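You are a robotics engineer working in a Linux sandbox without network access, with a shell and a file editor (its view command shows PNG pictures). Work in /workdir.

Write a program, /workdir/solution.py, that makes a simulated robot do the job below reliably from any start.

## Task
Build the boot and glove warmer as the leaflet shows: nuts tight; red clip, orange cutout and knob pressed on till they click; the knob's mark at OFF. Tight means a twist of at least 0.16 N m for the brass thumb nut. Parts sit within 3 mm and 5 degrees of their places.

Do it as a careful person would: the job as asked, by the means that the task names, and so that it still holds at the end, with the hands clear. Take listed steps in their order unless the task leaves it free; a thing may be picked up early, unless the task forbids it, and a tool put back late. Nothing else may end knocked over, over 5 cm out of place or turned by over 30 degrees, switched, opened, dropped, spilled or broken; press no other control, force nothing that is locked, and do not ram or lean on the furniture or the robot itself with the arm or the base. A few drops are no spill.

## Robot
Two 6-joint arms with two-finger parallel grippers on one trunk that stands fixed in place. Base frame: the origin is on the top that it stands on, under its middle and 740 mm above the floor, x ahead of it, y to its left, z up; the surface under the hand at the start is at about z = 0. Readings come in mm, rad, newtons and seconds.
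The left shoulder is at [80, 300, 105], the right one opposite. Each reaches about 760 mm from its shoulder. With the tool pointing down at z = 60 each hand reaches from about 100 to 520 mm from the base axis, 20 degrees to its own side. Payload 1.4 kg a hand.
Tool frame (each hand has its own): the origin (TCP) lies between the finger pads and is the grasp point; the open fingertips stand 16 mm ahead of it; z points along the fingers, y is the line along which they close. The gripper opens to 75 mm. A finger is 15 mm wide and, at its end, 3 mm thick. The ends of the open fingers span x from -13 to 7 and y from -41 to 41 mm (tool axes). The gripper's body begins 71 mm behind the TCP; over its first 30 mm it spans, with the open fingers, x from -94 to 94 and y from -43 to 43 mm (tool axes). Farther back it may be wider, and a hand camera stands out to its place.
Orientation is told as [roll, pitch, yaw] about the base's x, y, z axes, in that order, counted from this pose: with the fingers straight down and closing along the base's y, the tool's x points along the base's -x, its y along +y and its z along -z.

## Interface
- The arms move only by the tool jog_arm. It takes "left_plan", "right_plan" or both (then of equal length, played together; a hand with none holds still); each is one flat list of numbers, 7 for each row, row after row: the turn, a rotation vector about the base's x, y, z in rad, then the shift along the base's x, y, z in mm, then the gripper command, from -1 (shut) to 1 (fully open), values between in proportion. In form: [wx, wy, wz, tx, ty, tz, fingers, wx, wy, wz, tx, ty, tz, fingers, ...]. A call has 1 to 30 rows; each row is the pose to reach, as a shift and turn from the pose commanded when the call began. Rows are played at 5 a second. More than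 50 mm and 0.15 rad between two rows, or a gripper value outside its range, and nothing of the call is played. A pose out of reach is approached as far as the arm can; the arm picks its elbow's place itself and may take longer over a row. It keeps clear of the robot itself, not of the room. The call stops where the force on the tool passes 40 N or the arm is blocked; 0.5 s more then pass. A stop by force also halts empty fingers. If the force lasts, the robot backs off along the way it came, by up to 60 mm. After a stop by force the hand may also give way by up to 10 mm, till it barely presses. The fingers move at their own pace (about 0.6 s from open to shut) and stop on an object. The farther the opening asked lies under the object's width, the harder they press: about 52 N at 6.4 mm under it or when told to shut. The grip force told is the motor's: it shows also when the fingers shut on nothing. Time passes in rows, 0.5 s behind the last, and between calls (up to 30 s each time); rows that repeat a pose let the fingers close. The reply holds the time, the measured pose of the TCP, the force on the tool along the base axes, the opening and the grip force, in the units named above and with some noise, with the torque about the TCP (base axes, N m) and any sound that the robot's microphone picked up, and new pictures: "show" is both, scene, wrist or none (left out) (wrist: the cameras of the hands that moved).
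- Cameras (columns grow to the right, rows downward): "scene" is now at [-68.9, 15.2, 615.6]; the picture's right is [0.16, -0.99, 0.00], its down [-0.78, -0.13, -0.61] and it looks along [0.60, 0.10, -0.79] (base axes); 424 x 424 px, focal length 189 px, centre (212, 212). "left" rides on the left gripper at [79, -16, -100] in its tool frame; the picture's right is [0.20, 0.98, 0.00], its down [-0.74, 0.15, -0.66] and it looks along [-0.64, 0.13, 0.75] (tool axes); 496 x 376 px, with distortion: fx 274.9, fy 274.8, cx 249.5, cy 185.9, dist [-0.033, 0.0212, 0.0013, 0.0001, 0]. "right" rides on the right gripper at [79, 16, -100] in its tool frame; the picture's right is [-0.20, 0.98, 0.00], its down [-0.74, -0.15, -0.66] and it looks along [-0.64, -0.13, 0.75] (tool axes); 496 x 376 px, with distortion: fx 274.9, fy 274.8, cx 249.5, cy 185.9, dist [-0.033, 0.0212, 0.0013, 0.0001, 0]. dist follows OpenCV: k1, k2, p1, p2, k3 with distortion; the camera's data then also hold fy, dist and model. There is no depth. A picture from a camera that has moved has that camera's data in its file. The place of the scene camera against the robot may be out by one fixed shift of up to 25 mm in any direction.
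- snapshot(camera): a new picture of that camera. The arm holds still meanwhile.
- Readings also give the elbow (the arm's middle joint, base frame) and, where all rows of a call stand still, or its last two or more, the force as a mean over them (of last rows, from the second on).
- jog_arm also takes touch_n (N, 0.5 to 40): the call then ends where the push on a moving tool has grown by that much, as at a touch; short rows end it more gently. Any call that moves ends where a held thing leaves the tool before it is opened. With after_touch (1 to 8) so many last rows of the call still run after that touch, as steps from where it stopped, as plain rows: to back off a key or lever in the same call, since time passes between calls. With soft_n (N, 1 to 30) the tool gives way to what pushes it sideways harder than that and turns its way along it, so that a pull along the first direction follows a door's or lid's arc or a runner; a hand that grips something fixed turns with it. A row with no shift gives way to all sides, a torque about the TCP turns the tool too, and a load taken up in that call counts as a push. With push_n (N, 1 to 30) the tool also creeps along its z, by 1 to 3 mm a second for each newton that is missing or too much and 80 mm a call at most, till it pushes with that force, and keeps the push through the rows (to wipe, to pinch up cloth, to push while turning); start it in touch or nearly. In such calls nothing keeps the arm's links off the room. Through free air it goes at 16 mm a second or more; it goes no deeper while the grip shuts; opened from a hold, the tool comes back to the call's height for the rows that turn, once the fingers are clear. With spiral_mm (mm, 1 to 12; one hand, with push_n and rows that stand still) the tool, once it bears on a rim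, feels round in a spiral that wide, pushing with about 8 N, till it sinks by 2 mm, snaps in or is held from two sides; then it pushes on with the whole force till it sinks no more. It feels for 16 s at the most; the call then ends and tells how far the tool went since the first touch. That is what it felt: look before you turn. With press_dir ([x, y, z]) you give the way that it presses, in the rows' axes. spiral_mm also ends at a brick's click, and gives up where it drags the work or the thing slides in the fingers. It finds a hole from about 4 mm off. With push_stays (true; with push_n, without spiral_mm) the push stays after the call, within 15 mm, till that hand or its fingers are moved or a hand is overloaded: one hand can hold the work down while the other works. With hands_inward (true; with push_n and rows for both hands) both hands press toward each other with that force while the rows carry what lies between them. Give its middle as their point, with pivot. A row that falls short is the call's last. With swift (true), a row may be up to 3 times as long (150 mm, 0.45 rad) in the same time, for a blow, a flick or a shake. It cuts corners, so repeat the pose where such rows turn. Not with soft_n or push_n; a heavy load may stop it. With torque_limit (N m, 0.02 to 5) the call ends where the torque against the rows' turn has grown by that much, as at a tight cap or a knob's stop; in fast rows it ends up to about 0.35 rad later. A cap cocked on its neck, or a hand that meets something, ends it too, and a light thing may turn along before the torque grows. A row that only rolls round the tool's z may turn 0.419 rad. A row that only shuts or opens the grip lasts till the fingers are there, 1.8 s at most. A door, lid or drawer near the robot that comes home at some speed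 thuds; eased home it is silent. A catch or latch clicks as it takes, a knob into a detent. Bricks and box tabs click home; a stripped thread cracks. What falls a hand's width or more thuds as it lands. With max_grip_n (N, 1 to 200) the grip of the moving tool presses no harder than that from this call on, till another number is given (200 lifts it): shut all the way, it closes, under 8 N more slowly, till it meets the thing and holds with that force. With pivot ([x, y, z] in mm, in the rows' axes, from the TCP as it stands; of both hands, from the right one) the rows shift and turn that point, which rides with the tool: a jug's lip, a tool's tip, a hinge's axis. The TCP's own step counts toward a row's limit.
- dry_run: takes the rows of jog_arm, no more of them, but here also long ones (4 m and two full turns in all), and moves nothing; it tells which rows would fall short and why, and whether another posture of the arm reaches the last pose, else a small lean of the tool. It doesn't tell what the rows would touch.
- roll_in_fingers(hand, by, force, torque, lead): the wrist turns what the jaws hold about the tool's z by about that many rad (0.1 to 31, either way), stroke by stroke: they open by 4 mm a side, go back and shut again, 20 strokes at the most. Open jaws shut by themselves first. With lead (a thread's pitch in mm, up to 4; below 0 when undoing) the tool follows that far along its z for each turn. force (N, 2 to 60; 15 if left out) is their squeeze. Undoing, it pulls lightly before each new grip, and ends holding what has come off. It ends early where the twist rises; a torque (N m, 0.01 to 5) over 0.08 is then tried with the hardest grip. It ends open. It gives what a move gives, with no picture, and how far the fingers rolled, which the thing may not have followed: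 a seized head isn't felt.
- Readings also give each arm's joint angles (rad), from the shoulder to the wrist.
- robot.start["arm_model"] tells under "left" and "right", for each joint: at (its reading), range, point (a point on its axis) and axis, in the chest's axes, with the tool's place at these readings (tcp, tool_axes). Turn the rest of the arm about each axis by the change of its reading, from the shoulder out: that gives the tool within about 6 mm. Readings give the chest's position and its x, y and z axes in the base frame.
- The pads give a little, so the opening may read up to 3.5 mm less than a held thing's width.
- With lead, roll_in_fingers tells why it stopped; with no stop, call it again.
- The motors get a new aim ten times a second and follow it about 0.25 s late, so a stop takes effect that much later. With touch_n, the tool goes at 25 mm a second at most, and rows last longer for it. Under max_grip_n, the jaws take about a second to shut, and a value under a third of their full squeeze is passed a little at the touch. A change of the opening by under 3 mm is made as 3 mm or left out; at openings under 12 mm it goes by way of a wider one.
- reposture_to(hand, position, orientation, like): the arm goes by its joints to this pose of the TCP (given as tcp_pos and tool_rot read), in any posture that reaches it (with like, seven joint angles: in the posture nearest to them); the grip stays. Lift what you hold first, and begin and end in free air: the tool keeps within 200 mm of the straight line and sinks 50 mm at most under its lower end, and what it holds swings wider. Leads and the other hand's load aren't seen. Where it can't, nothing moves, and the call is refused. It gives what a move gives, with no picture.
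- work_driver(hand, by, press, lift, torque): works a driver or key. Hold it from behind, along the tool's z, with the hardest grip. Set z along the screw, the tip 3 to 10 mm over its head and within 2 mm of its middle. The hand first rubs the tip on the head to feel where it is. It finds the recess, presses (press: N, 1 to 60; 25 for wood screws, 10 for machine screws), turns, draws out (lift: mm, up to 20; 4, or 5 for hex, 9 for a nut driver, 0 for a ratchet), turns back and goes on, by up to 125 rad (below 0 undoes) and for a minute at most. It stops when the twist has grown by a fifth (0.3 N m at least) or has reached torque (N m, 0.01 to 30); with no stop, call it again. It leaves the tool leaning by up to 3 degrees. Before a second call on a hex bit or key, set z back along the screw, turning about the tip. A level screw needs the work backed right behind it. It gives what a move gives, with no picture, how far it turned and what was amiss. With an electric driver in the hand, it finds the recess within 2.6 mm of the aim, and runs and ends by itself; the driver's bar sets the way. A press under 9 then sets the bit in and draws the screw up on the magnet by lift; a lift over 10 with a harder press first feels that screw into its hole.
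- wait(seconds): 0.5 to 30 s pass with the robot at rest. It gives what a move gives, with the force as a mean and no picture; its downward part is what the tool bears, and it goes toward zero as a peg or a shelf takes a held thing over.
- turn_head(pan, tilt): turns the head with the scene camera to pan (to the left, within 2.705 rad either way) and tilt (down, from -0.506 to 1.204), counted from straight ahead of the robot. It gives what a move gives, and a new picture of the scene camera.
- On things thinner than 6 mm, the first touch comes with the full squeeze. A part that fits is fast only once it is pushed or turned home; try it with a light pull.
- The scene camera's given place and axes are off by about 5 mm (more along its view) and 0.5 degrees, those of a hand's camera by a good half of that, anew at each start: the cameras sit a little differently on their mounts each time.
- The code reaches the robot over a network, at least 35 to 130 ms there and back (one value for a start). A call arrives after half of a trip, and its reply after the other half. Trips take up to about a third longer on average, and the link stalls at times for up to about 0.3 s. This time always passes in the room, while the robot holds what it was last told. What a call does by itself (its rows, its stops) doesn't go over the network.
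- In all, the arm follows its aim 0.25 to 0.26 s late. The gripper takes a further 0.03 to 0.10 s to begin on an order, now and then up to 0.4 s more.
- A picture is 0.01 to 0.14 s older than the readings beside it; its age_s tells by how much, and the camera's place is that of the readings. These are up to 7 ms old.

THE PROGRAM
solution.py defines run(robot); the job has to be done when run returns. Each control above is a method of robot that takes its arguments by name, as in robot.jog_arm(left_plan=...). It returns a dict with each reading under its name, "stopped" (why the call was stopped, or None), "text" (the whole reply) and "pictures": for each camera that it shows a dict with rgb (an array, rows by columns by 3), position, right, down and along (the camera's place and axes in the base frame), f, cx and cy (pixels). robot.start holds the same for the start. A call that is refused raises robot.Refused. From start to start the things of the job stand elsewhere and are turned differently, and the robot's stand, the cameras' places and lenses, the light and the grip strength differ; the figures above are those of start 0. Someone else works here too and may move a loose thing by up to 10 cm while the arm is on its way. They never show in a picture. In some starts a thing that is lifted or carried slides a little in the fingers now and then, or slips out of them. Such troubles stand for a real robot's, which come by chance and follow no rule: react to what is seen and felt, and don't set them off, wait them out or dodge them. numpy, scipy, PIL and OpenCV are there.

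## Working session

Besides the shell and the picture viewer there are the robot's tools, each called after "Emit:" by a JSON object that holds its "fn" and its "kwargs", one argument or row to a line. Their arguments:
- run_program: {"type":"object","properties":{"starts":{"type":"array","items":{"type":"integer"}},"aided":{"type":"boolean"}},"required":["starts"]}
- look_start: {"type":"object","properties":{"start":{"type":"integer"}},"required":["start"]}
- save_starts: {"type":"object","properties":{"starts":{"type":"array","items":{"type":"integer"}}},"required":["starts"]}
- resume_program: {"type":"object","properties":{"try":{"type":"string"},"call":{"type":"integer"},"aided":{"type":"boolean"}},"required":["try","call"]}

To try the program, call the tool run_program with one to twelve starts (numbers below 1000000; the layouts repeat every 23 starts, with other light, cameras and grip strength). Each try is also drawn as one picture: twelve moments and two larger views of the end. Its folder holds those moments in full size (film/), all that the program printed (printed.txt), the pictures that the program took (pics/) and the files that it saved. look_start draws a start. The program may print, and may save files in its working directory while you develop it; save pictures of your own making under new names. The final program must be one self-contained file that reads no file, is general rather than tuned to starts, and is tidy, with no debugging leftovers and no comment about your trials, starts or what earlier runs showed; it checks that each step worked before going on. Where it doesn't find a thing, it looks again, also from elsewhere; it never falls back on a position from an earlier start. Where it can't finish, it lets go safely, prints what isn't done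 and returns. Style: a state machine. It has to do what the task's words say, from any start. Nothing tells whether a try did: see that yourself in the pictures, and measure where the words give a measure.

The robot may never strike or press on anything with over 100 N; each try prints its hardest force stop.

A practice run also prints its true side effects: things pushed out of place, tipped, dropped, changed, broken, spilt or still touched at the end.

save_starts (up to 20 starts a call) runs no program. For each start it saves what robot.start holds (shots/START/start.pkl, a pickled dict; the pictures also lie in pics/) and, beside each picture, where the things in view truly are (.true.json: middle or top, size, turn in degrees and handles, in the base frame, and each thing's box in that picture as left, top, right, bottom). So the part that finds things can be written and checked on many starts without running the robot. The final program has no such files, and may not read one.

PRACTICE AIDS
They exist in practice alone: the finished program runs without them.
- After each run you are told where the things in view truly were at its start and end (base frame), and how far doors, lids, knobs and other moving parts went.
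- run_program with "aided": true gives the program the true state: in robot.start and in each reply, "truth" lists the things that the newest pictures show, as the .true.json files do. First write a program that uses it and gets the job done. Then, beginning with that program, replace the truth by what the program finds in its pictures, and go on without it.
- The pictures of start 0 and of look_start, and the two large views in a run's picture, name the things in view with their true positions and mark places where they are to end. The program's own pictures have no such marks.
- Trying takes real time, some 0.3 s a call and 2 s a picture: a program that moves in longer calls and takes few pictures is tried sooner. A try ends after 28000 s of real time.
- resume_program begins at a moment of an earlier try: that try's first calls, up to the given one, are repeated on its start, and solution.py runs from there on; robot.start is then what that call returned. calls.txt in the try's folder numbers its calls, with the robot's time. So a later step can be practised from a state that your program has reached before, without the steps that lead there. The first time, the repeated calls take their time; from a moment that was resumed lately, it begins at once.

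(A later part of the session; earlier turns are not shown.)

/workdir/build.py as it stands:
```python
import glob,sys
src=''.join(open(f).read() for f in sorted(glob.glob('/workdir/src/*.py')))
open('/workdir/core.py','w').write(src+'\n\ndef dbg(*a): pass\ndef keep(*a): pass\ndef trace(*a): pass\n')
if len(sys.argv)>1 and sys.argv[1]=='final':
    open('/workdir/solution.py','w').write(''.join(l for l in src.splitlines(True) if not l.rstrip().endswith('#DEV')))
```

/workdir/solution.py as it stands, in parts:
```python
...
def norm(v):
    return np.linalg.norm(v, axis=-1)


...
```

Emit:
{"fn": "run_program", "kwargs": {
  "starts": [60,61,62,63,64,65,66,67,68,69,70,71]
}}

```text
start 60: the program ran to its end; ended at 1684 s after 888 calls; force stops 0; side effects: none; picture: runs/030_start60/film.png
truly, at the start (base frame, mm): white fan wheel middle [395.0, -45.0, 20.0], turned -90.0 degrees; copper heater block middle [441.0, -127.0, 26.0], turned 29.0 degrees; green dust filter middle [289.0, -295.0, 23.0], turned -100.0 degrees; black charcoal filter middle [483.0, -251.0, 11.0], turned 26.0 degrees; black warmer deck middle [173.0, 522.0, 22.0], turned -68.0 degrees; blue boot nozzle middle [471.0, 466.0, 26.0], turned -58.0 degrees; yellow glove nozzle middle [235.0, -135.0, 32.0], turned -90.0 degrees; long air pipe middle [348.0, 450.0, 81.0], turned -39.0 degrees; blue boot nozzle middle [350.0, 385.0, 32.0], turned -90.0 degrees; short air pipe middle [434.0, 314.0, 51.0], turned -114.0 degrees; yellow glove nozzle middle [261.0, -232.0, 32.0], turned -90.0 degrees; orange thermal cutout middle [386.0, -179.0, 14.0], turned 60.0 degrees; brass thumb nut middle [325.0, -160.0, 14.0], turned -90.0 degrees; brass thumb nut middle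 [366.0, -286.0, 8.0], turned 127.0 degrees; white timer knob middle [163.0, -242.0, 16.0], turned 17.0 degrees; brown parts board middle [295.0, 155.0, 11.0], turned -90.0 degrees
truly, at the end (base frame, mm): black warmer deck middle [295.0, 156.0, 82.0], turned -90.0 degrees; long air pipe middle [337.0, 104.0, 147.0], turned 28.0 degrees; blue boot nozzle middle [337.0, 103.0, 232.0], turned -106.0 degrees; short air pipe middle [253.0, 104.0, 117.0], turned 12.0 degrees; yellow glove nozzle middle [252.0, 207.0, 172.0], turned -43.0 degrees; long air pipe middle [336.0, 208.0, 147.0], turned -80.0 degrees; blue boot nozzle middle [336.0, 208.0, 232.0], turned -114.0 degrees; short air pipe middle [252.0, 208.0, 117.0], turned -145.0 degrees; yellow glove nozzle middle [252.0, 105.0, 172.0], turned -40.0 degrees; brass thumb nut middle [295.0, 263.0, 80.0], turned -105.0 degrees; brass thumb nut middle [295.0, 47.0, 80.0], turned -86.0 degrees; white timer knob middle [185.0, 155.0, 46.0], turned -89.0 degrees; grey warmer case middle [270.0, 155.0, 47.0], turned -90.0 degrees; brown parts board middle [295.0, 155.0, 11.0], turned -90.0 degrees
Fitted the orange cutout.
Fitted the fan wheel.
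Fitted the heater.
Fitted the red clip.
Fitted the dust filter.
Setback: the charcoal filter isn't where it was
Fitted the charcoal filter.
Fitted the deck.
Fitted the knob.
Fitted the thumb nut.
Fitted the thumb nut.
Fitted the short pipe.
Fitted the short pipe.
Fitted the long pipe.
Setback: the long pipe has moved
Fitted the long pipe.
Fitted the yellow nozzle.
Fitted the yellow nozzle.
Fitted the blue nozzle.
Fitted the blue nozzle.
The warmer is built.

start 61: the program ran to its end; ended at 1932 s after 968 calls; force stops 0; side effects: none; picture: runs/030_start61/film.png
truly, at the start (base frame, mm): white fan wheel middle [445.0, 5.0, 20.0], turned -90.0 degrees; copper heater block middle [544.0, -89.0, 12.0], turned 153.0 degrees; green dust filter middle [534.0, -157.0, 6.0], turned -8.0 degrees; black charcoal filter middle [439.0, -168.0, 29.0], turned -90.0 degrees; black warmer deck middle [220.0, 525.0, 22.0], turned 60.0 degrees; long air pipe middle [409.0, 451.0, 81.0], turned 130.0 degrees; blue boot nozzle middle [397.0, 541.0, 32.0], turned 129.0 degrees; short air pipe middle [518.0, 522.0, 45.0], turned -109.0 degrees; yellow glove nozzle middle [285.0, -85.0, 32.0], turned -90.0 degrees; long air pipe middle [474.0, 652.0, 75.0], turned 164.0 degrees; blue boot nozzle middle [407.0, 384.0, 32.0], turned -24.0 degrees; short air pipe middle [456.0, 314.0, 51.0], turned -113.0 degrees; yellow glove nozzle middle [274.0, -186.0, 32.0], turned 25.0 degrees; red fan clip middle [462.0, 194.0, 12.0], turned 163.0 degrees; orange thermal cutout middle [461.0, -218.0, 14.0], turned 76.0 degrees; brass thumb nut middle [519.0, -224.0, 8.0], turned 162.0 degrees
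truly, at the end (base frame, mm): black warmer deck middle [342.0, 204.0, 82.0], turned -90.0 degrees; long air pipe middle [385.0, 152.0, 147.0], turned -117.0 degrees; blue boot nozzle middle [385.0, 152.0, 232.0], turned 51.0 degrees; short air pipe middle [301.0, 152.0, 117.0], turned 116.0 degrees; yellow glove nozzle middle [301.0, 256.0, 172.0], turned -31.0 degrees; long air pipe middle [385.0, 256.0, 147.0], turned -110.0 degrees; blue boot nozzle middle [385.0, 255.0, 232.0], turned 28.0 degrees; short air pipe middle [300.0, 256.0, 117.0], turned -140.0 degrees; yellow glove nozzle middle [301.0, 152.0, 172.0], turned 11.0 degrees; brass thumb nut middle [344.0, 97.0, 80.0], turned 133.0 degrees; brass thumb nut middle [344.0, 313.0, 80.0], turned -92.0 degrees; white timer knob middle [234.0, 205.0, 46.0], turned -89.0 degrees; grey warmer case middle [319.0, 205.0, 47.0], turned -90.0 degrees; brown parts board middle [345.0, 205.0, 11.0], turned -90.0 degrees
Setback: the orange cutout isn't where it was
Fitted the orange cutout.
Fitted the fan wheel.
Fitted the heater.
Fitted the red clip.
Fitted the dust filter.
Fitted the charcoal filter.
Fitted the deck.
Fitted the knob.
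Fitted the thumb nut.
Fitted the thumb nut.
Fitted the short pipe.
Setback: the short pipe has moved
Fitted the short pipe.
Setback: the grasp on the long pipe failed
Setback: the long pipe isn't where it was
Fitted the long pipe.
Fitted the long pipe.
Fitted the yellow nozzle.
Fitted the yellow nozzle.
Fitted the blue nozzle.
Fitted the blue nozzle.
The warmer is built.

start 62: the program ran to its end; ended at 1593 s after 812 calls; force stops 0; side effects: none; picture: runs/030_start62/film.png
truly, at the start (base frame, mm): white fan wheel middle [445.0, 5.0, 20.0], turned -90.0 degrees; copper heater block middle [519.0, -96.0, 20.0], turned -7.0 degrees; green dust filter middle [491.0, -161.0, 29.0], turned -108.0 degrees; black charcoal filter middle [485.0, -216.0, 29.0], turned -97.0 degrees; black warmer deck middle [206.0, 533.0, 22.0], turned 116.0 degrees; long air pipe middle [435.0, 568.0, 81.0], turned -9.0 degrees; blue boot nozzle middle [398.0, 492.0, 32.0], turned 116.0 degrees; yellow glove nozzle middle [205.0, -194.0, 32.0], turned 166.0 degrees; long air pipe middle [493.0, 512.0, 81.0], turned 124.0 degrees; blue boot nozzle middle [400.0, 395.0, 32.0], turned -2.0 degrees; short air pipe middle [455.0, 324.0, 51.0], turned 91.0 degrees; yellow glove nozzle middle [303.0, -181.0, 32.0], turned -111.0 degrees; red fan clip middle [472.0, 93.0, 12.0], turned 82.0 degrees; orange thermal cutout middle [427.0, -154.0, 14.0], turned 81.0 degrees; brass thumb nut middle [351.0, -243.0, 8.0], turned -14.0 degrees; brass thumb nut middle [460.0, -109.0, 14.0], turned -25.0 degrees
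truly, at the end (base frame, mm): black warmer deck middle [345.0, 204.0, 82.0], turned -90.0 degrees; long air pipe middle [388.0, 256.0, 147.0], turned -53.0 degrees; blue boot nozzle middle [388.0, 152.0, 232.0], turned 59.0 degrees; short air pipe middle [303.0, 152.0, 117.0], turned 164.0 degrees; yellow glove nozzle middle [305.0, 256.0, 172.0], turned -131.0 degrees; long air pipe middle [388.0, 152.0, 147.0], turned 66.0 degrees; blue boot nozzle middle [387.0, 256.0, 232.0], turned -17.0 degrees; short air pipe middle [304.0, 256.0, 117.0], turned 74.0 degrees; yellow glove nozzle middle [304.0, 152.0, 172.0], turned -82.0 degrees; brass thumb nut middle [344.0, 97.0, 80.0], turned -81.0 degrees; brass thumb nut middle [345.0, 313.0, 80.0], turned -52.0 degrees; white timer knob middle [235.0, 205.0, 46.0], turned -90.0 degrees; grey warmer case middle [320.0, 205.0, 47.0], turned -90.0 degrees; brown parts board middle [345.0, 205.0, 11.0], turned -90.0 degrees
Fitted the orange cutout.
Fitted the fan wheel.
Fitted the heater.
Fitted the red clip.
Fitted the dust filter.
Fitted the charcoal filter.
Fitted the deck.
Fitted the knob.
Fitted the thumb nut.
Fitted the thumb nut.
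Fitted the short pipe.
Fitted the short pipe.
Fitted the long pipe.
Fitted the long pipe.
Fitted the yellow nozzle.
Fitted the yellow nozzle.
Fitted the blue nozzle.
Fitted the blue nozzle.
The warmer is built.

start 63: the program ran to its end; ended at 1737 s after 935 calls; force stops 0; side effects: none; picture: runs/030_start63/film.png
truly, at the start (base frame, mm): white fan wheel middle [445.0, 5.0, 20.0], turned -90.0 degrees; copper heater block middle [441.0, -86.0, 26.0], turned -70.0 degrees; green dust filter middle [535.0, -118.0, 6.0], turned -91.0 degrees; black charcoal filter middle [532.0, -209.0, 8.0], turned -1.0 degrees; black warmer deck middle [211.0, 571.0, 22.0], turned -107.0 degrees; blue boot nozzle middle [394.0, 469.0, 32.0], turned -163.0 degrees; short air pipe middle [513.0, 538.0, 45.0], turned 168.0 degrees; yellow glove nozzle middle [308.0, -190.0, 32.0], turned 143.0 degrees; long air pipe middle [465.0, 525.0, 81.0], turned -90.0 degrees; blue boot nozzle middle [407.0, 388.0, 32.0], turned -86.0 degrees; short air pipe middle [466.0, 194.0, 51.0], turned 106.0 degrees; yellow glove nozzle middle [205.0, -176.0, 32.0], turned -66.0 degrees; brass thumb nut middle [375.0, -110.0, 14.0], turned -90.0 degrees; brass thumb nut middle [363.0, -193.0, 14.0], turned 6.0 degrees; white timer knob middle [285.0, 5.0, 16.0], turned -90.0 degrees; brown parts board middle [345.0, 205.0, 11.0], turned -90.0 degrees
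truly, at the end (base frame, mm): black warmer deck middle [346.0, 206.0, 82.0], turned -89.0 degrees; long air pipe middle [388.0, 154.0, 147.0], turned -162.0 degrees; blue boot nozzle middle [387.0, 259.0, 232.0], turned 170.0 degrees; short air pipe middle [304.0, 154.0, 117.0], turned 111.0 degrees; yellow glove nozzle middle [304.0, 155.0, 172.0], turned -147.0 degrees; long air pipe middle [387.0, 259.0, 147.0], turned -118.0 degrees; blue boot nozzle middle [387.0, 153.0, 232.0], turned -79.0 degrees; short air pipe middle [304.0, 258.0, 117.0], turned 110.0 degrees; yellow glove nozzle middle [304.0, 258.0, 172.0], turned -10.0 degrees; brass thumb nut middle [345.0, 313.0, 80.0], turned -115.0 degrees; brass thumb nut middle [346.0, 97.0, 80.0], turned 10.0 degrees; white timer knob middle [235.0, 205.0, 46.0], turned -90.0 degrees; grey warmer case middle [320.0, 205.0, 47.0], turned -90.0 degrees; brown parts board middle [345.0, 205.0, 11.0], turned -90.0 degrees
Fitted the orange cutout.
Fitted the fan wheel.
Fitted the heater.
Setback: the red clip has slid in the fingers
Setback: the red clip isn't where it was
Fitted the red clip.
Fitted the dust filter.
Fitted the charcoal filter.
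Fitted the deck.
Fitted the knob.
Fitted the thumb nut.
Fitted the thumb nut.
Fitted the short pipe.
Setback: the short pipe has moved
Setback: the short pipe has moved
Fitted the short pipe.
Fitted the long pipe.
Fitted the long pipe.
Fitted the yellow nozzle.
Fitted the yellow nozzle.
Fitted the blue nozzle.
Fitted the blue nozzle.
The warmer is built.

start 64: the program ran to its end; ended at 1751 s after 897 calls; force stops 0; side effects: none; picture: runs/030_start64/film.png
truly, at the start (base frame, mm): white fan wheel middle [395.0, -95.0, 20.0], turned -90.0 degrees; copper heater block middle [353.0, -364.0, 12.0], turned -80.0 degrees; green dust filter middle [402.0, -190.0, 29.0], turned -170.0 degrees; black charcoal filter middle [341.0, -272.0, 29.0], turned -36.0 degrees; black warmer deck middle [225.0, 395.0, 22.0], turned -90.0 degrees; long air pipe middle [467.0, 428.0, 75.0], turned 119.0 degrees; blue boot nozzle middle [450.0, 554.0, 26.0], turned 177.0 degrees; short air pipe middle [387.0, 424.0, 51.0], turned -163.0 degrees; yellow glove nozzle middle [235.0, -185.0, 32.0], turned -90.0 degrees; blue boot nozzle middle [351.0, 301.0, 32.0], turned 171.0 degrees; short air pipe middle [431.0, 49.0, 51.0], turned -36.0 degrees; yellow glove nozzle middle [235.0, -265.0, 32.0], turned -90.0 degrees; orange thermal cutout middle [284.0, -265.0, 14.0], turned 164.0 degrees; brass thumb nut middle [325.0, -210.0, 14.0], turned -90.0 degrees; brass thumb nut middle [469.0, -337.0, 8.0], turned 55.0 degrees; white timer knob middle [172.0, -286.0, 16.0], turned -86.0 degrees
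truly, at the end (base frame, mm): black warmer deck middle [294.0, 105.0, 82.0], turned -90.0 degrees; long air pipe middle [337.0, 53.0, 147.0], turned 63.0 degrees; blue boot nozzle middle [336.0, 52.0, 232.0], turned 99.0 degrees; short air pipe middle [252.0, 156.0, 117.0], turned 91.0 degrees; yellow glove nozzle middle [252.0, 157.0, 172.0], turned -58.0 degrees; long air pipe middle [336.0, 157.0, 147.0], turned -114.0 degrees; blue boot nozzle middle [337.0, 157.0, 232.0], turned 142.0 degrees; short air pipe middle [253.0, 52.0, 117.0], turned -46.0 degrees; yellow glove nozzle middle [254.0, 52.0, 172.0], turned -1.0 degrees; brass thumb nut middle [295.0, 213.0, 80.0], turned -95.0 degrees; brass thumb nut middle [295.0, -3.0, 80.0], turned 58.0 degrees; white timer knob middle [185.0, 105.0, 46.0], turned -89.0 degrees; grey warmer case middle [270.0, 105.0, 47.0], turned -90.0 degrees; brown parts board middle [295.0, 105.0, 11.0], turned -90.0 degrees
Fitted the orange cutout.
Fitted the fan wheel.
Setback: the heater has moved
Setback: the heater isn't where it was
Fitted the heater.
Fitted the red clip.
Fitted the dust filter.
Setback: the charcoal filter has moved
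Fitted the charcoal filter.
Fitted the deck.
Fitted the knob.
Fitted the thumb nut.
Fitted the thumb nut.
Fitted the short pipe.
Fitted the short pipe.
Fitted the long pipe.
Fitted the long pipe.
Fitted the yellow nozzle.
Fitted the yellow nozzle.
Fitted the blue nozzle.
Fitted the blue nozzle.
The warmer is built.

start 65: the program ran to its end; ended at 1607 s after 830 calls; force stops 0; side effects: none; picture: runs/030_start65/film.png
truly, at the start (base frame, mm): white fan wheel middle [445.0, -95.0, 20.0], turned -90.0 degrees; copper heater block middle [499.0, -356.0, 12.0], turned -62.0 degrees; green dust filter middle [495.0, -238.0, 29.0], turned -61.0 degrees; black charcoal filter middle [455.0, -285.0, 29.0], turned -90.0 degrees; black warmer deck middle [275.0, 395.0, 22.0], turned -90.0 degrees; long air pipe middle [599.0, 477.0, 15.0], turned 90.0 degrees; short air pipe middle [417.0, 389.0, 51.0], turned -97.0 degrees; yellow glove nozzle middle [285.0, -185.0, 32.0], turned -90.0 degrees; long air pipe middle [474.0, 379.0, 81.0], turned 78.0 degrees; blue boot nozzle middle [414.0, 317.0, 32.0], turned -85.0 degrees; short air pipe middle [474.0, 143.0, 51.0], turned 179.0 degrees; yellow glove nozzle middle [230.0, -271.0, 32.0], turned 22.0 degrees; orange thermal cutout middle [327.0, -254.0, 14.0], turned -44.0 degrees; brass thumb nut middle [364.0, -294.0, 14.0], turned -86.0 degrees; brass thumb nut middle [421.0, -329.0, 11.0], turned -82.0 degrees; white timer knob middle [285.0, -95.0, 16.0], turned -90.0 degrees
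truly, at the end (base frame, mm): black warmer deck middle [344.0, 104.0, 82.0], turned -89.0 degrees; long air pipe middle [387.0, 52.0, 147.0], turned 3.0 degrees; blue boot nozzle middle [387.0, 51.0, 232.0], turned -97.0 degrees; short air pipe middle [302.0, 51.0, 117.0], turned -91.0 degrees; yellow glove nozzle middle [301.0, 156.0, 172.0], turned -48.0 degrees; long air pipe middle [385.0, 156.0, 147.0], turned 38.0 degrees; blue boot nozzle middle [387.0, 156.0, 232.0], turned -119.0 degrees; short air pipe middle [301.0, 155.0, 117.0], turned 178.0 degrees; yellow glove nozzle middle [302.0, 52.0, 172.0], turned 126.0 degrees; brass thumb nut middle [344.0, -3.0, 80.0], turned -114.0 degrees; brass thumb nut middle [343.0, 213.0, 80.0], turned -13.0 degrees; white timer knob middle [234.0, 105.0, 46.0], turned -90.0 degrees; grey warmer case middle [319.0, 105.0, 47.0], turned -90.0 degrees; brown parts board middle [345.0, 105.0, 11.0], turned -90.0 degrees
Fitted the orange cutout.
Fitted the fan wheel.
Fitted the heater.
Fitted the red clip.
Fitted the dust filter.
Fitted the charcoal filter.
Fitted the deck.
Fitted the knob.
Fitted the thumb nut.
Fitted the thumb nut.
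Fitted the short pipe.
Fitted the short pipe.
Fitted the long pipe.
Fitted the long pipe.
Fitted the yellow nozzle.
Fitted the yellow nozzle.
Fitted the blue nozzle.
Fitted the blue nozzle.
The warmer is built.

start 66: the program ran to its end; ended at 1658 s after 855 calls; force stops 0; side effects: none; picture: runs/030_start66/film.png
truly, at the start (base frame, mm): white fan wheel middle [459.0, 20.0, 20.0], turned -166.0 degrees; copper heater block middle [473.0, -92.0, 26.0], turned -80.0 degrees; green dust filter middle [389.0, -165.0, 29.0], turned -150.0 degrees; black charcoal filter middle [493.0, -255.0, 8.0], turned -27.0 degrees; black warmer deck middle [198.0, 500.0, 22.0], turned 169.0 degrees; short air pipe middle [514.0, 611.0, 45.0], turned -12.0 degrees; yellow glove nozzle middle [285.0, -85.0, 32.0], turned -90.0 degrees; long air pipe middle [587.0, 488.0, 15.0], turned 91.0 degrees; blue boot nozzle middle [471.0, 350.0, 32.0], turned 10.0 degrees; short air pipe middle [466.0, 422.0, 51.0], turned -63.0 degrees; yellow glove nozzle middle [162.0, -181.0, 17.0], turned 90.0 degrees; red fan clip middle [459.0, 170.0, 12.0], turned 58.0 degrees; orange thermal cutout middle [415.0, -78.0, 14.0], turned 135.0 degrees; brass thumb nut middle [322.0, -241.0, 8.0], turned 98.0 degrees; brass thumb nut middle [477.0, -169.0, 14.0], turned 148.0 degrees; white timer knob middle [285.0, 5.0, 16.0], turned -90.0 degrees
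truly, at the end (base frame, mm): black warmer deck middle [345.0, 205.0, 82.0], turned -90.0 degrees; long air pipe middle [386.0, 258.0, 147.0], turned -115.0 degrees; blue boot nozzle middle [388.0, 257.0, 232.0], turned -145.0 degrees; short air pipe middle [303.0, 153.0, 117.0], turned -54.0 degrees; yellow glove nozzle middle [302.0, 257.0, 172.0], turned -37.0 degrees; long air pipe middle [387.0, 153.0, 147.0], turned -135.0 degrees; blue boot nozzle middle [387.0, 152.0, 232.0], turned 55.0 degrees; short air pipe middle [302.0, 257.0, 117.0], turned -99.0 degrees; yellow glove nozzle middle [302.0, 154.0, 172.0], turned -84.0 degrees; brass thumb nut middle [345.0, 314.0, 80.0], turned 130.0 degrees; brass thumb nut middle [345.0, 98.0, 80.0], turned 115.0 degrees; white timer knob middle [235.0, 205.0, 46.0], turned -90.0 degrees; grey warmer case middle [320.0, 206.0, 47.0], turned -90.0 degrees; brown parts board middle [345.0, 205.0, 11.0], turned -90.0 degrees
Fitted the orange cutout.
Fitted the fan wheel.
Fitted the heater.
Fitted the red clip.
Fitted the dust filter.
Fitted the charcoal filter.
Fitted the deck.
Fitted the knob.
Setback: the left arm was stopped: stopped in row 1 (left hand): the held thing left the tool; the commanded pose is now the measured one
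Fitted the thumb nut.
Fitted the thumb nut.
Fitted the short pipe.
Fitted the short pipe.
Fitted the long pipe.
Fitted the long pipe.
Fitted the yellow nozzle.
Fitted the yellow nozzle.
Fitted the blue nozzle.
Fitted the blue nozzle.
The warmer is built.

start 67: the program ran to its end; ended at 1457 s after 774 calls; force stops 0; side effects: none; picture: runs/030_start67/film.png
truly, at the start (base frame, mm): white fan wheel middle [445.0, -395.0, 20.0], turned -90.0 degrees; copper heater block middle [455.0, -475.0, 26.0], turned -90.0 degrees; green dust filter middle [460.0, -549.0, 29.0], turned -78.0 degrees; black charcoal filter middle [455.0, -585.0, 29.0], turned -90.0 degrees; black warmer deck middle [214.0, 63.0, 22.0], turned 178.0 degrees; long air pipe middle [514.0, 323.0, 16.0], turned 156.0 degrees; blue boot nozzle middle [510.0, 139.0, 30.0], turned -23.0 degrees; short air pipe middle [454.0, 77.0, 51.0], turned -78.0 degrees; yellow glove nozzle middle [214.0, -562.0, 32.0], turned 85.0 degrees; long air pipe middle [392.0, 223.0, 81.0], turned 62.0 degrees; blue boot nozzle middle [400.0, 35.0, 32.0], turned -90.0 degrees; short air pipe middle [455.0, -123.0, 51.0], turned 84.0 degrees; yellow glove nozzle middle [270.0, -588.0, 32.0], turned 125.0 degrees; orange thermal cutout middle [511.0, -620.0, 8.0], turned -111.0 degrees; brass thumb nut middle [405.0, -634.0, 9.0], turned -178.0 degrees; brass thumb nut middle [338.0, -640.0, 8.0], turned 169.0 degrees
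truly, at the end (base frame, mm): black warmer deck middle [347.0, -194.0, 82.0], turned -90.0 degrees; long air pipe middle [389.0, -246.0, 147.0], turned 167.0 degrees; blue boot nozzle middle [389.0, -246.0, 232.0], turned 7.0 degrees; short air pipe middle [305.0, -246.0, 117.0], turned -166.0 degrees; yellow glove nozzle middle [305.0, -142.0, 172.0], turned 163.0 degrees; long air pipe middle [390.0, -142.0, 147.0], turned -20.0 degrees; blue boot nozzle middle [391.0, -143.0, 232.0], turned -88.0 degrees; short air pipe middle [305.0, -142.0, 117.0], turned 92.0 degrees; yellow glove nozzle middle [305.0, -246.0, 172.0], turned -169.0 degrees; brass thumb nut middle [347.0, -303.0, 80.0], turned -161.0 degrees; brass thumb nut middle [346.0, -87.0, 80.0], turned -137.0 degrees; white timer knob middle [237.0, -196.0, 46.0], turned -89.0 degrees; grey warmer case middle [322.0, -195.0, 47.0], turned -90.0 degrees; brown parts board middle [345.0, -195.0, 11.0], turned -90.0 degrees
Fitted the orange cutout.
Fitted the fan wheel.
Fitted the heater.
Fitted the red clip.
Fitted the dust filter.
Fitted the charcoal filter.
Fitted the deck.
Fitted the knob.
Fitted the thumb nut.
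Fitted the thumb nut.
Fitted the short pipe.
Fitted the short pipe.
Fitted the long pipe.
Fitted the long pipe.
Fitted the yellow nozzle.
Fitted the yellow nozzle.
Fitted the blue nozzle.
Fitted the blue nozzle.
The warmer is built.

start 68: the program ran to its end; ended at 1759 s after 923 calls; force stops 0; side effects: none; picture: runs/030_start68/film.png
truly, at the start (base frame, mm): white fan wheel middle [468.0, 6.0, 20.0], turned -5.0 degrees; copper heater block middle [455.0, -75.0, 26.0], turned -90.0 degrees; green dust filter middle [495.0, -127.0, 29.0], turned -28.0 degrees; black charcoal filter middle [455.0, -185.0, 29.0], turned -90.0 degrees; black warmer deck middle [181.0, 515.0, 22.0], turned -31.0 degrees; long air pipe middle [494.0, 612.0, 81.0], turned -80.0 degrees; blue boot nozzle middle [434.0, 513.0, 32.0], turned 56.0 degrees; yellow glove nozzle middle [285.0, -85.0, 32.0], turned -90.0 degrees; long air pipe middle [424.0, 724.0, 15.0], turned 3.0 degrees; blue boot nozzle middle [400.0, 435.0, 32.0], turned -90.0 degrees; short air pipe middle [457.0, 159.0, 51.0], turned 157.0 degrees; yellow glove nozzle middle [256.0, -175.0, 32.0], turned -14.0 degrees; orange thermal cutout middle [315.0, -290.0, 8.0], turned -93.0 degrees; brass thumb nut middle [449.0, -236.0, 8.0], turned -52.0 degrees; brass thumb nut middle [364.0, -216.0, 14.0], turned 60.0 degrees; white timer knob middle [285.0, 5.0, 16.0], turned -90.0 degrees
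truly, at the end (base frame, mm): black warmer deck middle [345.0, 206.0, 82.0], turned -90.0 degrees; long air pipe middle [387.0, 258.0, 147.0], turned -174.0 degrees; blue boot nozzle middle [388.0, 153.0, 232.0], turned -11.0 degrees; short air pipe middle [303.0, 154.0, 117.0], turned 9.0 degrees; yellow glove nozzle middle [303.0, 257.0, 172.0], turned -55.0 degrees; long air pipe middle [387.0, 154.0, 147.0], turned 143.0 degrees; blue boot nozzle middle [387.0, 258.0, 232.0], turned -101.0 degrees; short air pipe middle [302.0, 258.0, 117.0], turned 155.0 degrees; yellow glove nozzle middle [303.0, 154.0, 172.0], turned 23.0 degrees; brass thumb nut middle [345.0, 97.0, 80.0], turned -136.0 degrees; brass thumb nut middle [345.0, 313.0, 80.0], turned 77.0 degrees; white timer knob middle [235.0, 205.0, 46.0], turned -89.0 degrees; grey warmer case middle [320.0, 205.0, 47.0], turned -90.0 degrees; brown parts board middle [345.0, 205.0, 11.0], turned -90.0 degrees
truly, parts that move: boot dryer key slides from 0 (shut) to 4 (open) mm: -0 at the start, -0 to -0 on the way, -0 at the end
Fitted the orange cutout.
Fitted the fan wheel.
Fitted the heater.
Fitted the red clip.
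Fitted the dust filter.
Fitted the charcoal filter.
Fitted the deck.
Fitted the knob.
Fitted the thumb nut.
Fitted the thumb nut.
Fitted the short pipe.
Fitted the short pipe.
Fitted the long pipe.
Setback: the long pipe has moved
Setback: the long pipe doesn't sit right
Setback: the long pipe has slid in the fingers
Fitted the long pipe.
Fitted the yellow nozzle.
Fitted the yellow nozzle.
Fitted the blue nozzle.
Fitted the blue nozzle.
The warmer is built.

start 69: the program ran to its end; ended at 1442 s after 775 calls; force stops 0; side effects: none; picture: runs/030_start69/film.png
truly, at the start (base frame, mm): white fan wheel middle [446.0, -179.0, 20.0], turned 9.0 degrees; copper heater block middle [455.0, -275.0, 26.0], turned -90.0 degrees; green dust filter middle [455.0, -330.0, 29.0], turned -90.0 degrees; black charcoal filter middle [519.0, -432.0, 23.0], turned -9.0 degrees; black warmer deck middle [261.0, 396.0, 22.0], turned 82.0 degrees; long air pipe middle [478.0, 452.0, 75.0], turned 67.0 degrees; blue boot nozzle middle [408.0, 388.0, 32.0], turned 70.0 degrees; short air pipe middle [496.0, 279.0, 51.0], turned 57.0 degrees; yellow glove nozzle middle [285.0, -285.0, 32.0], turned -90.0 degrees; long air pipe middle [421.0, 293.0, 81.0], turned -12.0 degrees; blue boot nozzle middle [389.0, 174.0, 32.0], turned 180.0 degrees; short air pipe middle [483.0, 45.0, 51.0], turned -63.0 degrees; yellow glove nozzle middle [285.0, -365.0, 32.0], turned -90.0 degrees; red fan clip middle [490.0, -79.0, 12.0], turned 125.0 degrees; orange thermal cutout middle [443.0, -376.0, 14.0], turned -137.0 degrees; brass thumb nut middle [460.0, -443.0, 8.0], turned 171.0 degrees
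truly, at the end (base frame, mm): black warmer deck middle [346.0, 5.0, 82.0], turned -90.0 degrees; long air pipe middle [388.0, -47.0, 147.0], turned 40.0 degrees; blue boot nozzle middle [388.0, 57.0, 232.0], turned 21.0 degrees; short air pipe middle [303.0, 56.0, 117.0], turned -13.0 degrees; yellow glove nozzle middle [303.0, 56.0, 172.0], turned -8.0 degrees; long air pipe middle [388.0, 57.0, 147.0], turned -50.0 degrees; blue boot nozzle middle [387.0, -48.0, 232.0], turned -154.0 degrees; short air pipe middle [304.0, -47.0, 117.0], turned -85.0 degrees; yellow glove nozzle middle [303.0, -48.0, 172.0], turned 7.0 degrees; brass thumb nut middle [345.0, -103.0, 80.0], turned -153.0 degrees; brass thumb nut middle [345.0, 113.0, 80.0], turned -120.0 degrees; white timer knob middle [235.0, 5.0, 46.0], turned -90.0 degrees
Fitted the orange cutout.
Fitted the fan wheel.
Fitted the heater.
Setback: the red clip has moved
Fitted the red clip.
Fitted the dust filter.
Fitted the charcoal filter.
Fitted the deck.
Fitted the knob.
Fitted the thumb nut.
Fitted the thumb nut.
Fitted the short pipe.
Fitted the short pipe.
Fitted the long pipe.
Fitted the long pipe.
Fitted the yellow nozzle.
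Fitted the yellow nozzle.
Fitted the blue nozzle.
Fitted the blue nozzle.
The warmer is built.

start 70: the program ran to its end; ended at 1537 s after 822 calls; force stops 0; side effects: none; picture: runs/030_start70/film.png
truly, at the start (base frame, mm): white fan wheel middle [445.0, 5.0, 20.0], turned -90.0 degrees; copper heater block middle [452.0, -52.0, 26.0], turned 98.0 degrees; green dust filter middle [516.0, -87.0, 23.0], turned -16.0 degrees; black charcoal filter middle [496.0, -155.0, 29.0], turned 100.0 degrees; black warmer deck middle [200.0, 539.0, 22.0], turned 30.0 degrees; blue boot nozzle middle [400.0, 555.0, 32.0], turned -90.0 degrees; short air pipe middle [456.0, 571.0, 51.0], turned -95.0 degrees; yellow glove nozzle middle [285.0, -85.0, 32.0], turned -90.0 degrees; long air pipe middle [594.0, 677.0, 16.0], turned -86.0 degrees; blue boot nozzle middle [412.0, 378.0, 32.0], turned -109.0 degrees; short air pipe middle [480.0, 326.0, 51.0], turned 21.0 degrees; yellow glove nozzle middle [281.0, -186.0, 32.0], turned -37.0 degrees; orange thermal cutout middle [418.0, -265.0, 8.0], turned -47.0 degrees; brass thumb nut middle [375.0, -110.0, 14.0], turned -90.0 degrees; brass thumb nut middle [375.0, -180.0, 14.0], turned -90.0 degrees; white timer knob middle [285.0, 5.0, 16.0], turned -90.0 degrees
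truly, at the end (base frame, mm): black warmer deck middle [345.0, 203.0, 82.0], turned -90.0 degrees; long air pipe middle [386.0, 255.0, 147.0], turned -147.0 degrees; blue boot nozzle middle [387.0, 152.0, 232.0], turned -158.0 degrees; short air pipe middle [303.0, 151.0, 117.0], turned -159.0 degrees; yellow glove nozzle middle [302.0, 255.0, 172.0], turned -49.0 degrees; long air pipe middle [387.0, 151.0, 147.0], turned 161.0 degrees; blue boot nozzle middle [386.0, 256.0, 232.0], turned -46.0 degrees; short air pipe middle [302.0, 255.0, 117.0], turned -2.0 degrees; yellow glove nozzle middle [302.0, 151.0, 172.0], turned -7.0 degrees; brass thumb nut middle [345.0, 96.0, 80.0], turned -140.0 degrees; white timer knob middle [235.0, 204.0, 46.0], turned -89.0 degrees; grey warmer case middle [320.0, 204.0, 47.0], turned -90.0 degrees; brown parts board middle [345.0, 205.0, 11.0], turned -90.0 degrees
Setback: the orange cutout isn't where it was
Fitted the orange cutout.
Fitted the fan wheel.
Fitted the heater.
Fitted the red clip.
Fitted the dust filter.
Fitted the charcoal filter.
Fitted the deck.
Fitted the knob.
Fitted the thumb nut.
Fitted the thumb nut.
Fitted the short pipe.
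Fitted the short pipe.
Fitted the long pipe.
Fitted the long pipe.
Fitted the yellow nozzle.
Fitted the yellow nozzle.
Fitted the blue nozzle.
Fitted the blue nozzle.
The warmer is built.

start 71: the program ran to its end; ended at 1514 s after 818 calls; force stops 0; side effects: none; picture: runs/030_start71/film.png
truly, at the start (base frame, mm): white fan wheel middle [445.0, -145.0, 20.0], turned -90.0 degrees; copper heater block middle [332.0, -369.0, 26.0], turned -86.0 degrees; green dust filter middle [455.0, -280.0, 29.0], turned -90.0 degrees; black charcoal filter middle [486.0, -391.0, 23.0], turned 106.0 degrees; black warmer deck middle [235.0, 423.0, 22.0], turned 81.0 degrees; long air pipe middle [496.0, 447.0, 81.0], turned -3.0 degrees; blue boot nozzle middle [402.0, 452.0, 32.0], turned 0.0 degrees; short air pipe middle [411.0, 352.0, 51.0], turned -10.0 degrees; yellow glove nozzle middle [285.0, -235.0, 32.0], turned -90.0 degrees; long air pipe middle [485.0, 330.0, 81.0], turned -131.0 degrees; blue boot nozzle middle [470.0, 240.0, 32.0], turned -79.0 degrees; short air pipe middle [476.0, 167.0, 51.0], turned -32.0 degrees; yellow glove nozzle middle [218.0, -338.0, 32.0], turned 99.0 degrees; red fan clip middle [460.0, -92.0, 12.0], turned 175.0 degrees; orange thermal cutout middle [530.0, -219.0, 8.0], turned 36.0 degrees; brass thumb nut middle [413.0, -393.0, 8.0], turned 85.0 degrees
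truly, at the end (base frame, mm): black warmer deck middle [345.0, 53.0, 82.0], turned -90.0 degrees; long air pipe middle [387.0, 2.0, 147.0], turned -31.0 degrees; blue boot nozzle middle [388.0, 106.0, 232.0], turned -54.0 degrees; short air pipe middle [303.0, 105.0, 117.0], turned -107.0 degrees; yellow glove nozzle middle [303.0, 105.0, 172.0], turned -9.0 degrees; long air pipe middle [387.0, 105.0, 147.0], turned -166.0 degrees; blue boot nozzle middle [387.0, 2.0, 232.0], turned -131.0 degrees; short air pipe middle [303.0, 1.0, 117.0], turned -59.0 degrees; yellow glove nozzle middle [302.0, 1.0, 172.0], turned 84.0 degrees; brass thumb nut middle [346.0, -54.0, 80.0], turned 123.0 degrees; brass thumb nut middle [345.0, 162.0, 80.0], turned -170.0 degrees; white timer knob middle [235.0, 54.0, 46.0], turned -90.0 degrees
Fitted the orange cutout.
Fitted the fan wheel.
Fitted the heater.
Fitted the red clip.
Fitted the dust filter.
Fitted the charcoal filter.
Fitted the deck.
Fitted the knob.
Fitted the thumb nut.
Fitted the thumb nut.
Fitted the short pipe.
Fitted the short pipe.
Fitted the long pipe.
Fitted the long pipe.
Fitted the yellow nozzle.
Fitted the yellow nozzle.
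Fitted the blue nozzle.
Fitted the blue nozzle.
The warmer is built.
```

```bash
cd /workdir && ls runs/030_start70 runs/030_start70/film && cat > chk30.py <<'E'
import numpy as np
# true end middles as reported: case (or from knob/deck), deck, pipes, nozzles, nuts, knob
R={
60:dict(case=(270,155),deck=(295,156),pipes=[(337,104),(253,104),(336,208),(252,208)],noz=[(337,103),(252,207),(336,208),(252,105)],nuts=[(295,263),(295,47)],knob=(185,155)),
61:dict(case=(319,205),deck=(342,204),pipes=[(385,152),(301,152),(385,256),(300,256)],noz=[(385,152),(301,256),(385,255),(301,152)],nuts=[(344,97),(344,313)],knob=(234,205)),
62:dict(case=(320,205),deck=(345,204),pipes=[(388,256),(303,152),(388,152),(304,256)],noz=[(388,152),(305,256),(387,256),(304,152)],nuts=[(344,97),(345,313)],knob=(235,205)),
63:dict(case=(320,205),deck=(346,206),pipes=[(388,154),(304,154),(387,259),(304,258)],noz=[(387,259),(304,155),(387,153),(304,258)],nuts=[(345,313),(346,97)],knob=(235,205)),
64:dict(case=(270,105),deck=(294,105),pipes=[(337,53),(252,156),(336,157),(253,52)],noz=[(336,52),(252,157),(337,157),(254,52)],nuts=[(295,213),(295,-3)],knob=(185,105)),
65:dict(case=(319,105),deck=(344,104),pipes=[(387,52),(302,51),(385,156),(301,155)],noz=[(387,51),(301,156),(387,156),(302,52)],nuts=[(344,-3),(343,213)],knob=(234,105)),
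66:dict(case=(320,206),deck=(345,205),pipes=[(386,258),(303,153),(387,153),(302,257)],noz=[(388,257),(302,257),(387,152),(302,154)],nuts=[(345,314),(345,98)],knob=(235,205)),
67:dict(case=(322,-195),deck=(347,-194),pipes=[(389,-246),(305,-246),(390,-142),(305,-142)],noz=[(389,-246),(305,-142),(391,-143),(305,-246)],nuts=[(347,-303),(346,-87)],knob=(237,-196)),
68:dict(case=(320,205),deck=(345,206),pipes=[(387,258),(303,154),(387,154),(302,258)],noz=[(388,153),(303,257),(387,258),(303,154)],nuts=[(345,97),(345,313)],knob=(235,205)),
69:dict(case=(320,5),deck=(346,5),pipes=[(388,-47),(303,56),(388,57),(304,-47)],noz=[(388,57),(303,56),(387,-48),(303,-48)],nuts=[(345,-103),(345,113)],knob=(235,5)),
70:dict(case=(320,204),deck=(345,203),pipes=[(386,255),(303,151),(387,151),(302,255)],noz=[(387,152),(302,255),(386,256),(302,151)],nuts=[(345,96)],knob=(235,204)),
71:dict(case=(320,54),deck=(345,53),pipes=[(387,2),(303,105),(387,105),(303,1)],noz=[(388,106),(303,105),(387,2),(302,1)],nuts=[(346,-54),(345,162)],knob=(235,54)),
}
S=np.array([(a,b) for a in(-42,42) for b in(-52,52)])
for s,r in R.items():
    o=np.array(r['case'])+(25,0)
    d=lambda ps,T:max(np.linalg.norm(T+o-p,axis=1).min() for p in ps)
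    print(s,'deck %.1f pipes %.1f nozzles %.1f nuts %.1f knob %.1f'%(d([r['deck']],np.zeros((1,2))),d(r['pipes'],S),d(r['noz'],S),d(r['nuts'],np.array([(0,108),(0,-108)])),d([r['knob']],np.array([(-110,0)]))))
E
python3 chk30.py; python3 build.py final; diff <(cat src030/*.py | grep -v '#DEV$') solution.py && echo same
```

```text
runs/030_start70:
calls.txt
film
film.png
pics
printed.txt
solution.py

runs/030_start70/film:
00_0s.png
01_41s.png
02_86s.png
03_179s.png
04_272s.png
05_374s.png
06_515s.png
07_711s.png
08_927s.png
09_1140s.png
10_1335s.png
11_1537s.png
60 deck 1.0 pipes 1.4 nozzles 2.2 nuts 0.0 knob 0.0
61 deck 2.2 pipes 2.2 nozzles 2.2 nuts 0.0 knob 0.0
62 deck 1.0 pipes 1.4 nozzles 2.2 nuts 1.0 knob 0.0
63 deck 1.4 pipes 2.0 nozzles 2.2 nuts 1.0 knob 0.0
64 deck 1.0 pipes 1.4 nozzles 1.4 nuts 0.0 knob 0.0
65 deck 1.0 pipes 2.2 nozzles 2.2 nuts 1.0 knob 0.0
66 deck 1.0 pipes 1.4 nozzles 2.0 nuts 0.0 knob 1.0
67 deck 1.0 pipes 1.4 nozzles 2.0 nuts 1.0 knob 1.0
68 deck 1.0 pipes 1.4 nozzles 1.0 nuts 0.0 knob 0.0
69 deck 1.0 pipes 1.0 nozzles 1.0 nuts 0.0 knob 0.0
70 deck 1.0 pipes 1.4 nozzles 1.4 nuts 0.0 knob 0.0
71 deck 1.0 pipes 1.0 nozzles 1.4 nuts 1.0 knob 0.0
same
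```

View /workdir/runs/030_start70/film.png

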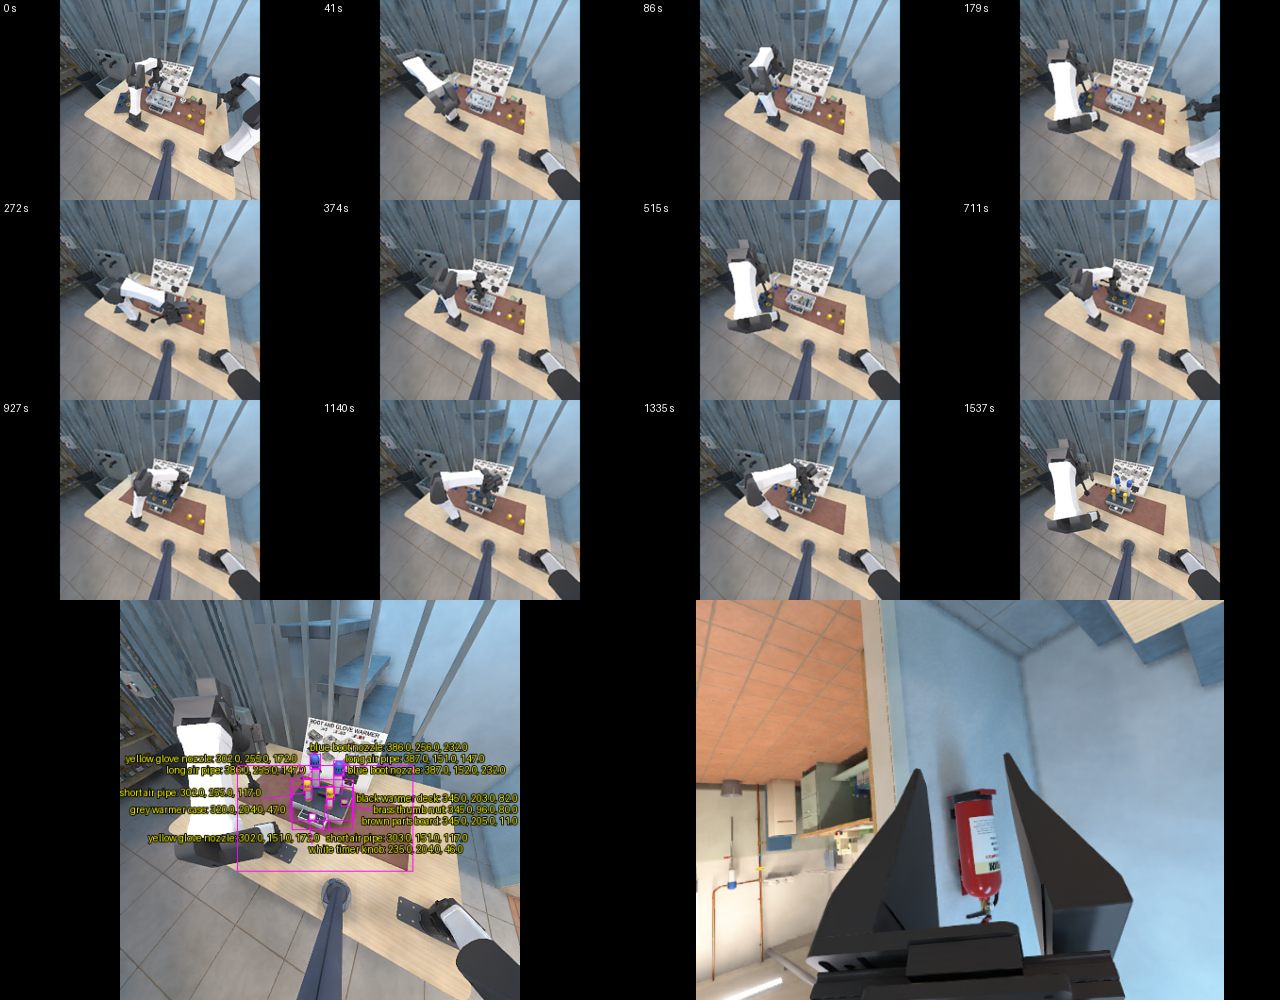

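```bash
cd /workdir && ls runs/030_start70/pics | tail -8; ls runs/030_start70/pics | wc -l; head -5 runs/030_start70/calls.txt | cut -c1-250; tail -22 runs/030_start70/calls.txt | cut -c1-160; cat runs/030_start70/pics/$(ls runs/030_start70/pics | grep json | tail -1) | head -c 900
```

```text
864_left.json
864_left.png
874_left.json
874_left.png
876_left.json
876_left.png
878_left.json
878_left.png
342
1 1.2 s reposture_to
2 3.1 s jog_arm
3 3.9 s reposture_to
4 5.8 s jog_arm
5 7.9 s jog_arm
801 1507.3 s jog_arm
802 1507.4 s snapshot
803 1509.0 s reposture_to
804 1509.9 s jog_arm
805 1512.7 s jog_arm
806 1512.7 s snapshot
807 1514.5 s jog_arm
808 1515.5 s jog_arm
809 1516.9 s jog_arm
810 1520.0 s jog_arm
811 1520.8 s jog_arm
812 1521.7 s jog_arm
813 1523.3 s jog_arm
814 1526.1 s jog_arm
815 1527.0 s jog_arm
816 1527.0 s snapshot
817 1529.7 s jog_arm
818 1529.8 s snapshot
819 1532.2 s jog_arm
820 1532.3 s snapshot
821 1535.5 s jog_arm
822 1536.8 s jog_arm
{"position": [197.8, 82.2, 431.7], "right": [-0.6512, -0.0299, -0.7583], "down": [-0.4305, 0.8374, 0.3367], "along": [0.625, 0.5457, -0.5583], "f": 274.9, "cx": 249.5, "cy": 185.9, "fy": 274.8, "dist": [-0.033, 0.0212, 0.0013, 0.0001, 0], "model": "radial", "age_s": 0.038}
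```

```bash
cd /workdir && cat > m30.py <<'E'
import glob,cv2,numpy as np
ims=[]
for s in range(60,72):
    f=sorted(glob.glob(f'runs/030_start{s}/pics/*.png'),key=lambda p:int(p.split('/')[-1].split('_')[0]))
    im=cv2.imread(f[-2]); cv2.putText(im,str(s),(8,28),0,1,(0,0,255),2); ims.append(im)
cv2.imwrite('v/end30.png',np.vstack([np.hstack(ims[i:i+4]) for i in (0,4,8)]))
f=sorted(glob.glob('runs/030_start70/pics/*.png'),key=lambda p:int(p.split('/')[-1].split('_')[0]))
cv2.imwrite('v/end70.png',np.hstack([cv2.imread(p) for p in f[-3:]]))
E
python3 m30.py; sed -n '/^class Step/,/^class Part/p' solution.py | head -60
```

```text
class Step:
    """A part to fit."""
    kind: Kind
    seat: np.ndarray     # its pose in the case's frame
    depth: float         # how far it goes in
    caught: float        # lower than this over its seat, it has surely found its way in
    push: float          # the hardest push that it is likely to need
    onto: Kind = None    # the kind of part that takes it, where that isn't the case

    @property
    def clicks(self):
        return self.kind in (CUTOUT, CLIP, KNOB)

    @property
    def snug(self):
        """Whether it rubs all the way in, so that drawing it out would lift the case."""
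        return self.kind in (SHORT_PIPE, LONG_PIPE)

    @property
    def home(self):
        """How high over its seat a push may leave it."""
        return self.caught if self.kind is NUT else 2.5


STEPS = [Step(CUTOUT, pose((*SOCKET, FLOOR)), 10, 5.5, 36),
         Step(FAN, pose((*SPINDLE, 22)), 34, 14, 8),
         Step(HEATER, pose((0, HEATER_SLOT[0], FLOOR)), 16, 8, 8),
         Step(CLIP, pose((*SPINDLE, 50)), 6, 3, 36),
         Step(DUST_FILTER, pose((0, DUST_SLOT[0], FLOOR)), 16, 8, 8),
         Step(CHARCOAL_FILTER, pose((0, CHARCOAL_SLOT[0], FLOOR)), 16, 8, 8),
         Step(DECK, pose((0, 0, RIM)), 22, 9, 5),
         Step(KNOB, pose((*SHAFT, CONSOLE_TOP)), 10, 5, 36),
         *[Step(NUT, pose((*xy, DECK_TOP)), 18, 10.5, 3) for xy in STUDS],
         *[Step(SHORT_PIPE, pose((*xy, DECK_TOP)), 20, 16, 32, DECK) for xy in SHORT_SOCKETS],
         *[Step(LONG_PIPE, pose((*xy, DECK_TOP)), 20, 16, 32, DECK) for xy in LONG_SOCKETS],
         *[Step(YELLOW_NOZZLE, pose((*xy, DECK_TOP + 74)), 16, 9, 16, SHORT_PIPE) for xy in SHORT_SOCKETS],
         *[Step(BLUE_NOZZLE, pose((*xy, DECK_TOP + 134)), 16, 9, 16, LONG_PIPE) for xy in LONG_SOCKETS]]
KIT = Counter(step.kind for step in STEPS)


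# ---------------------------------------------------------------- pictures and edge fitting

def camera_of(picture):
    """The pose of a picture's camera as the robot reads it."""
    u, _, vt = np.linalg.svd(np.array([picture["right"], picture["down"], picture["along"]], float).T)
    return pose(picture["position"], u @ vt)


def direction_of(normals):
    """Which of eight directions each edge has in a picture."""
    return np.round(heading(normals) * 8 / np.pi).astype(int) % 8


class View:
    """A picture with the pose of its camera; for a hand's camera also the hand and its joint angles."""

    def __init__(self, picture, camera, hand=None, q=None, drift=None, tool=None, opening=0.0):
        self.rgb, self.camera, self.hand, self.q, self.drift = picture["rgb"], camera, hand, q, drift
        self.focal = np.array([picture["f"], picture.get("fy", picture["f"])], float)
        self.centre = np.array([picture["cx"], picture["cy"]], float)
```

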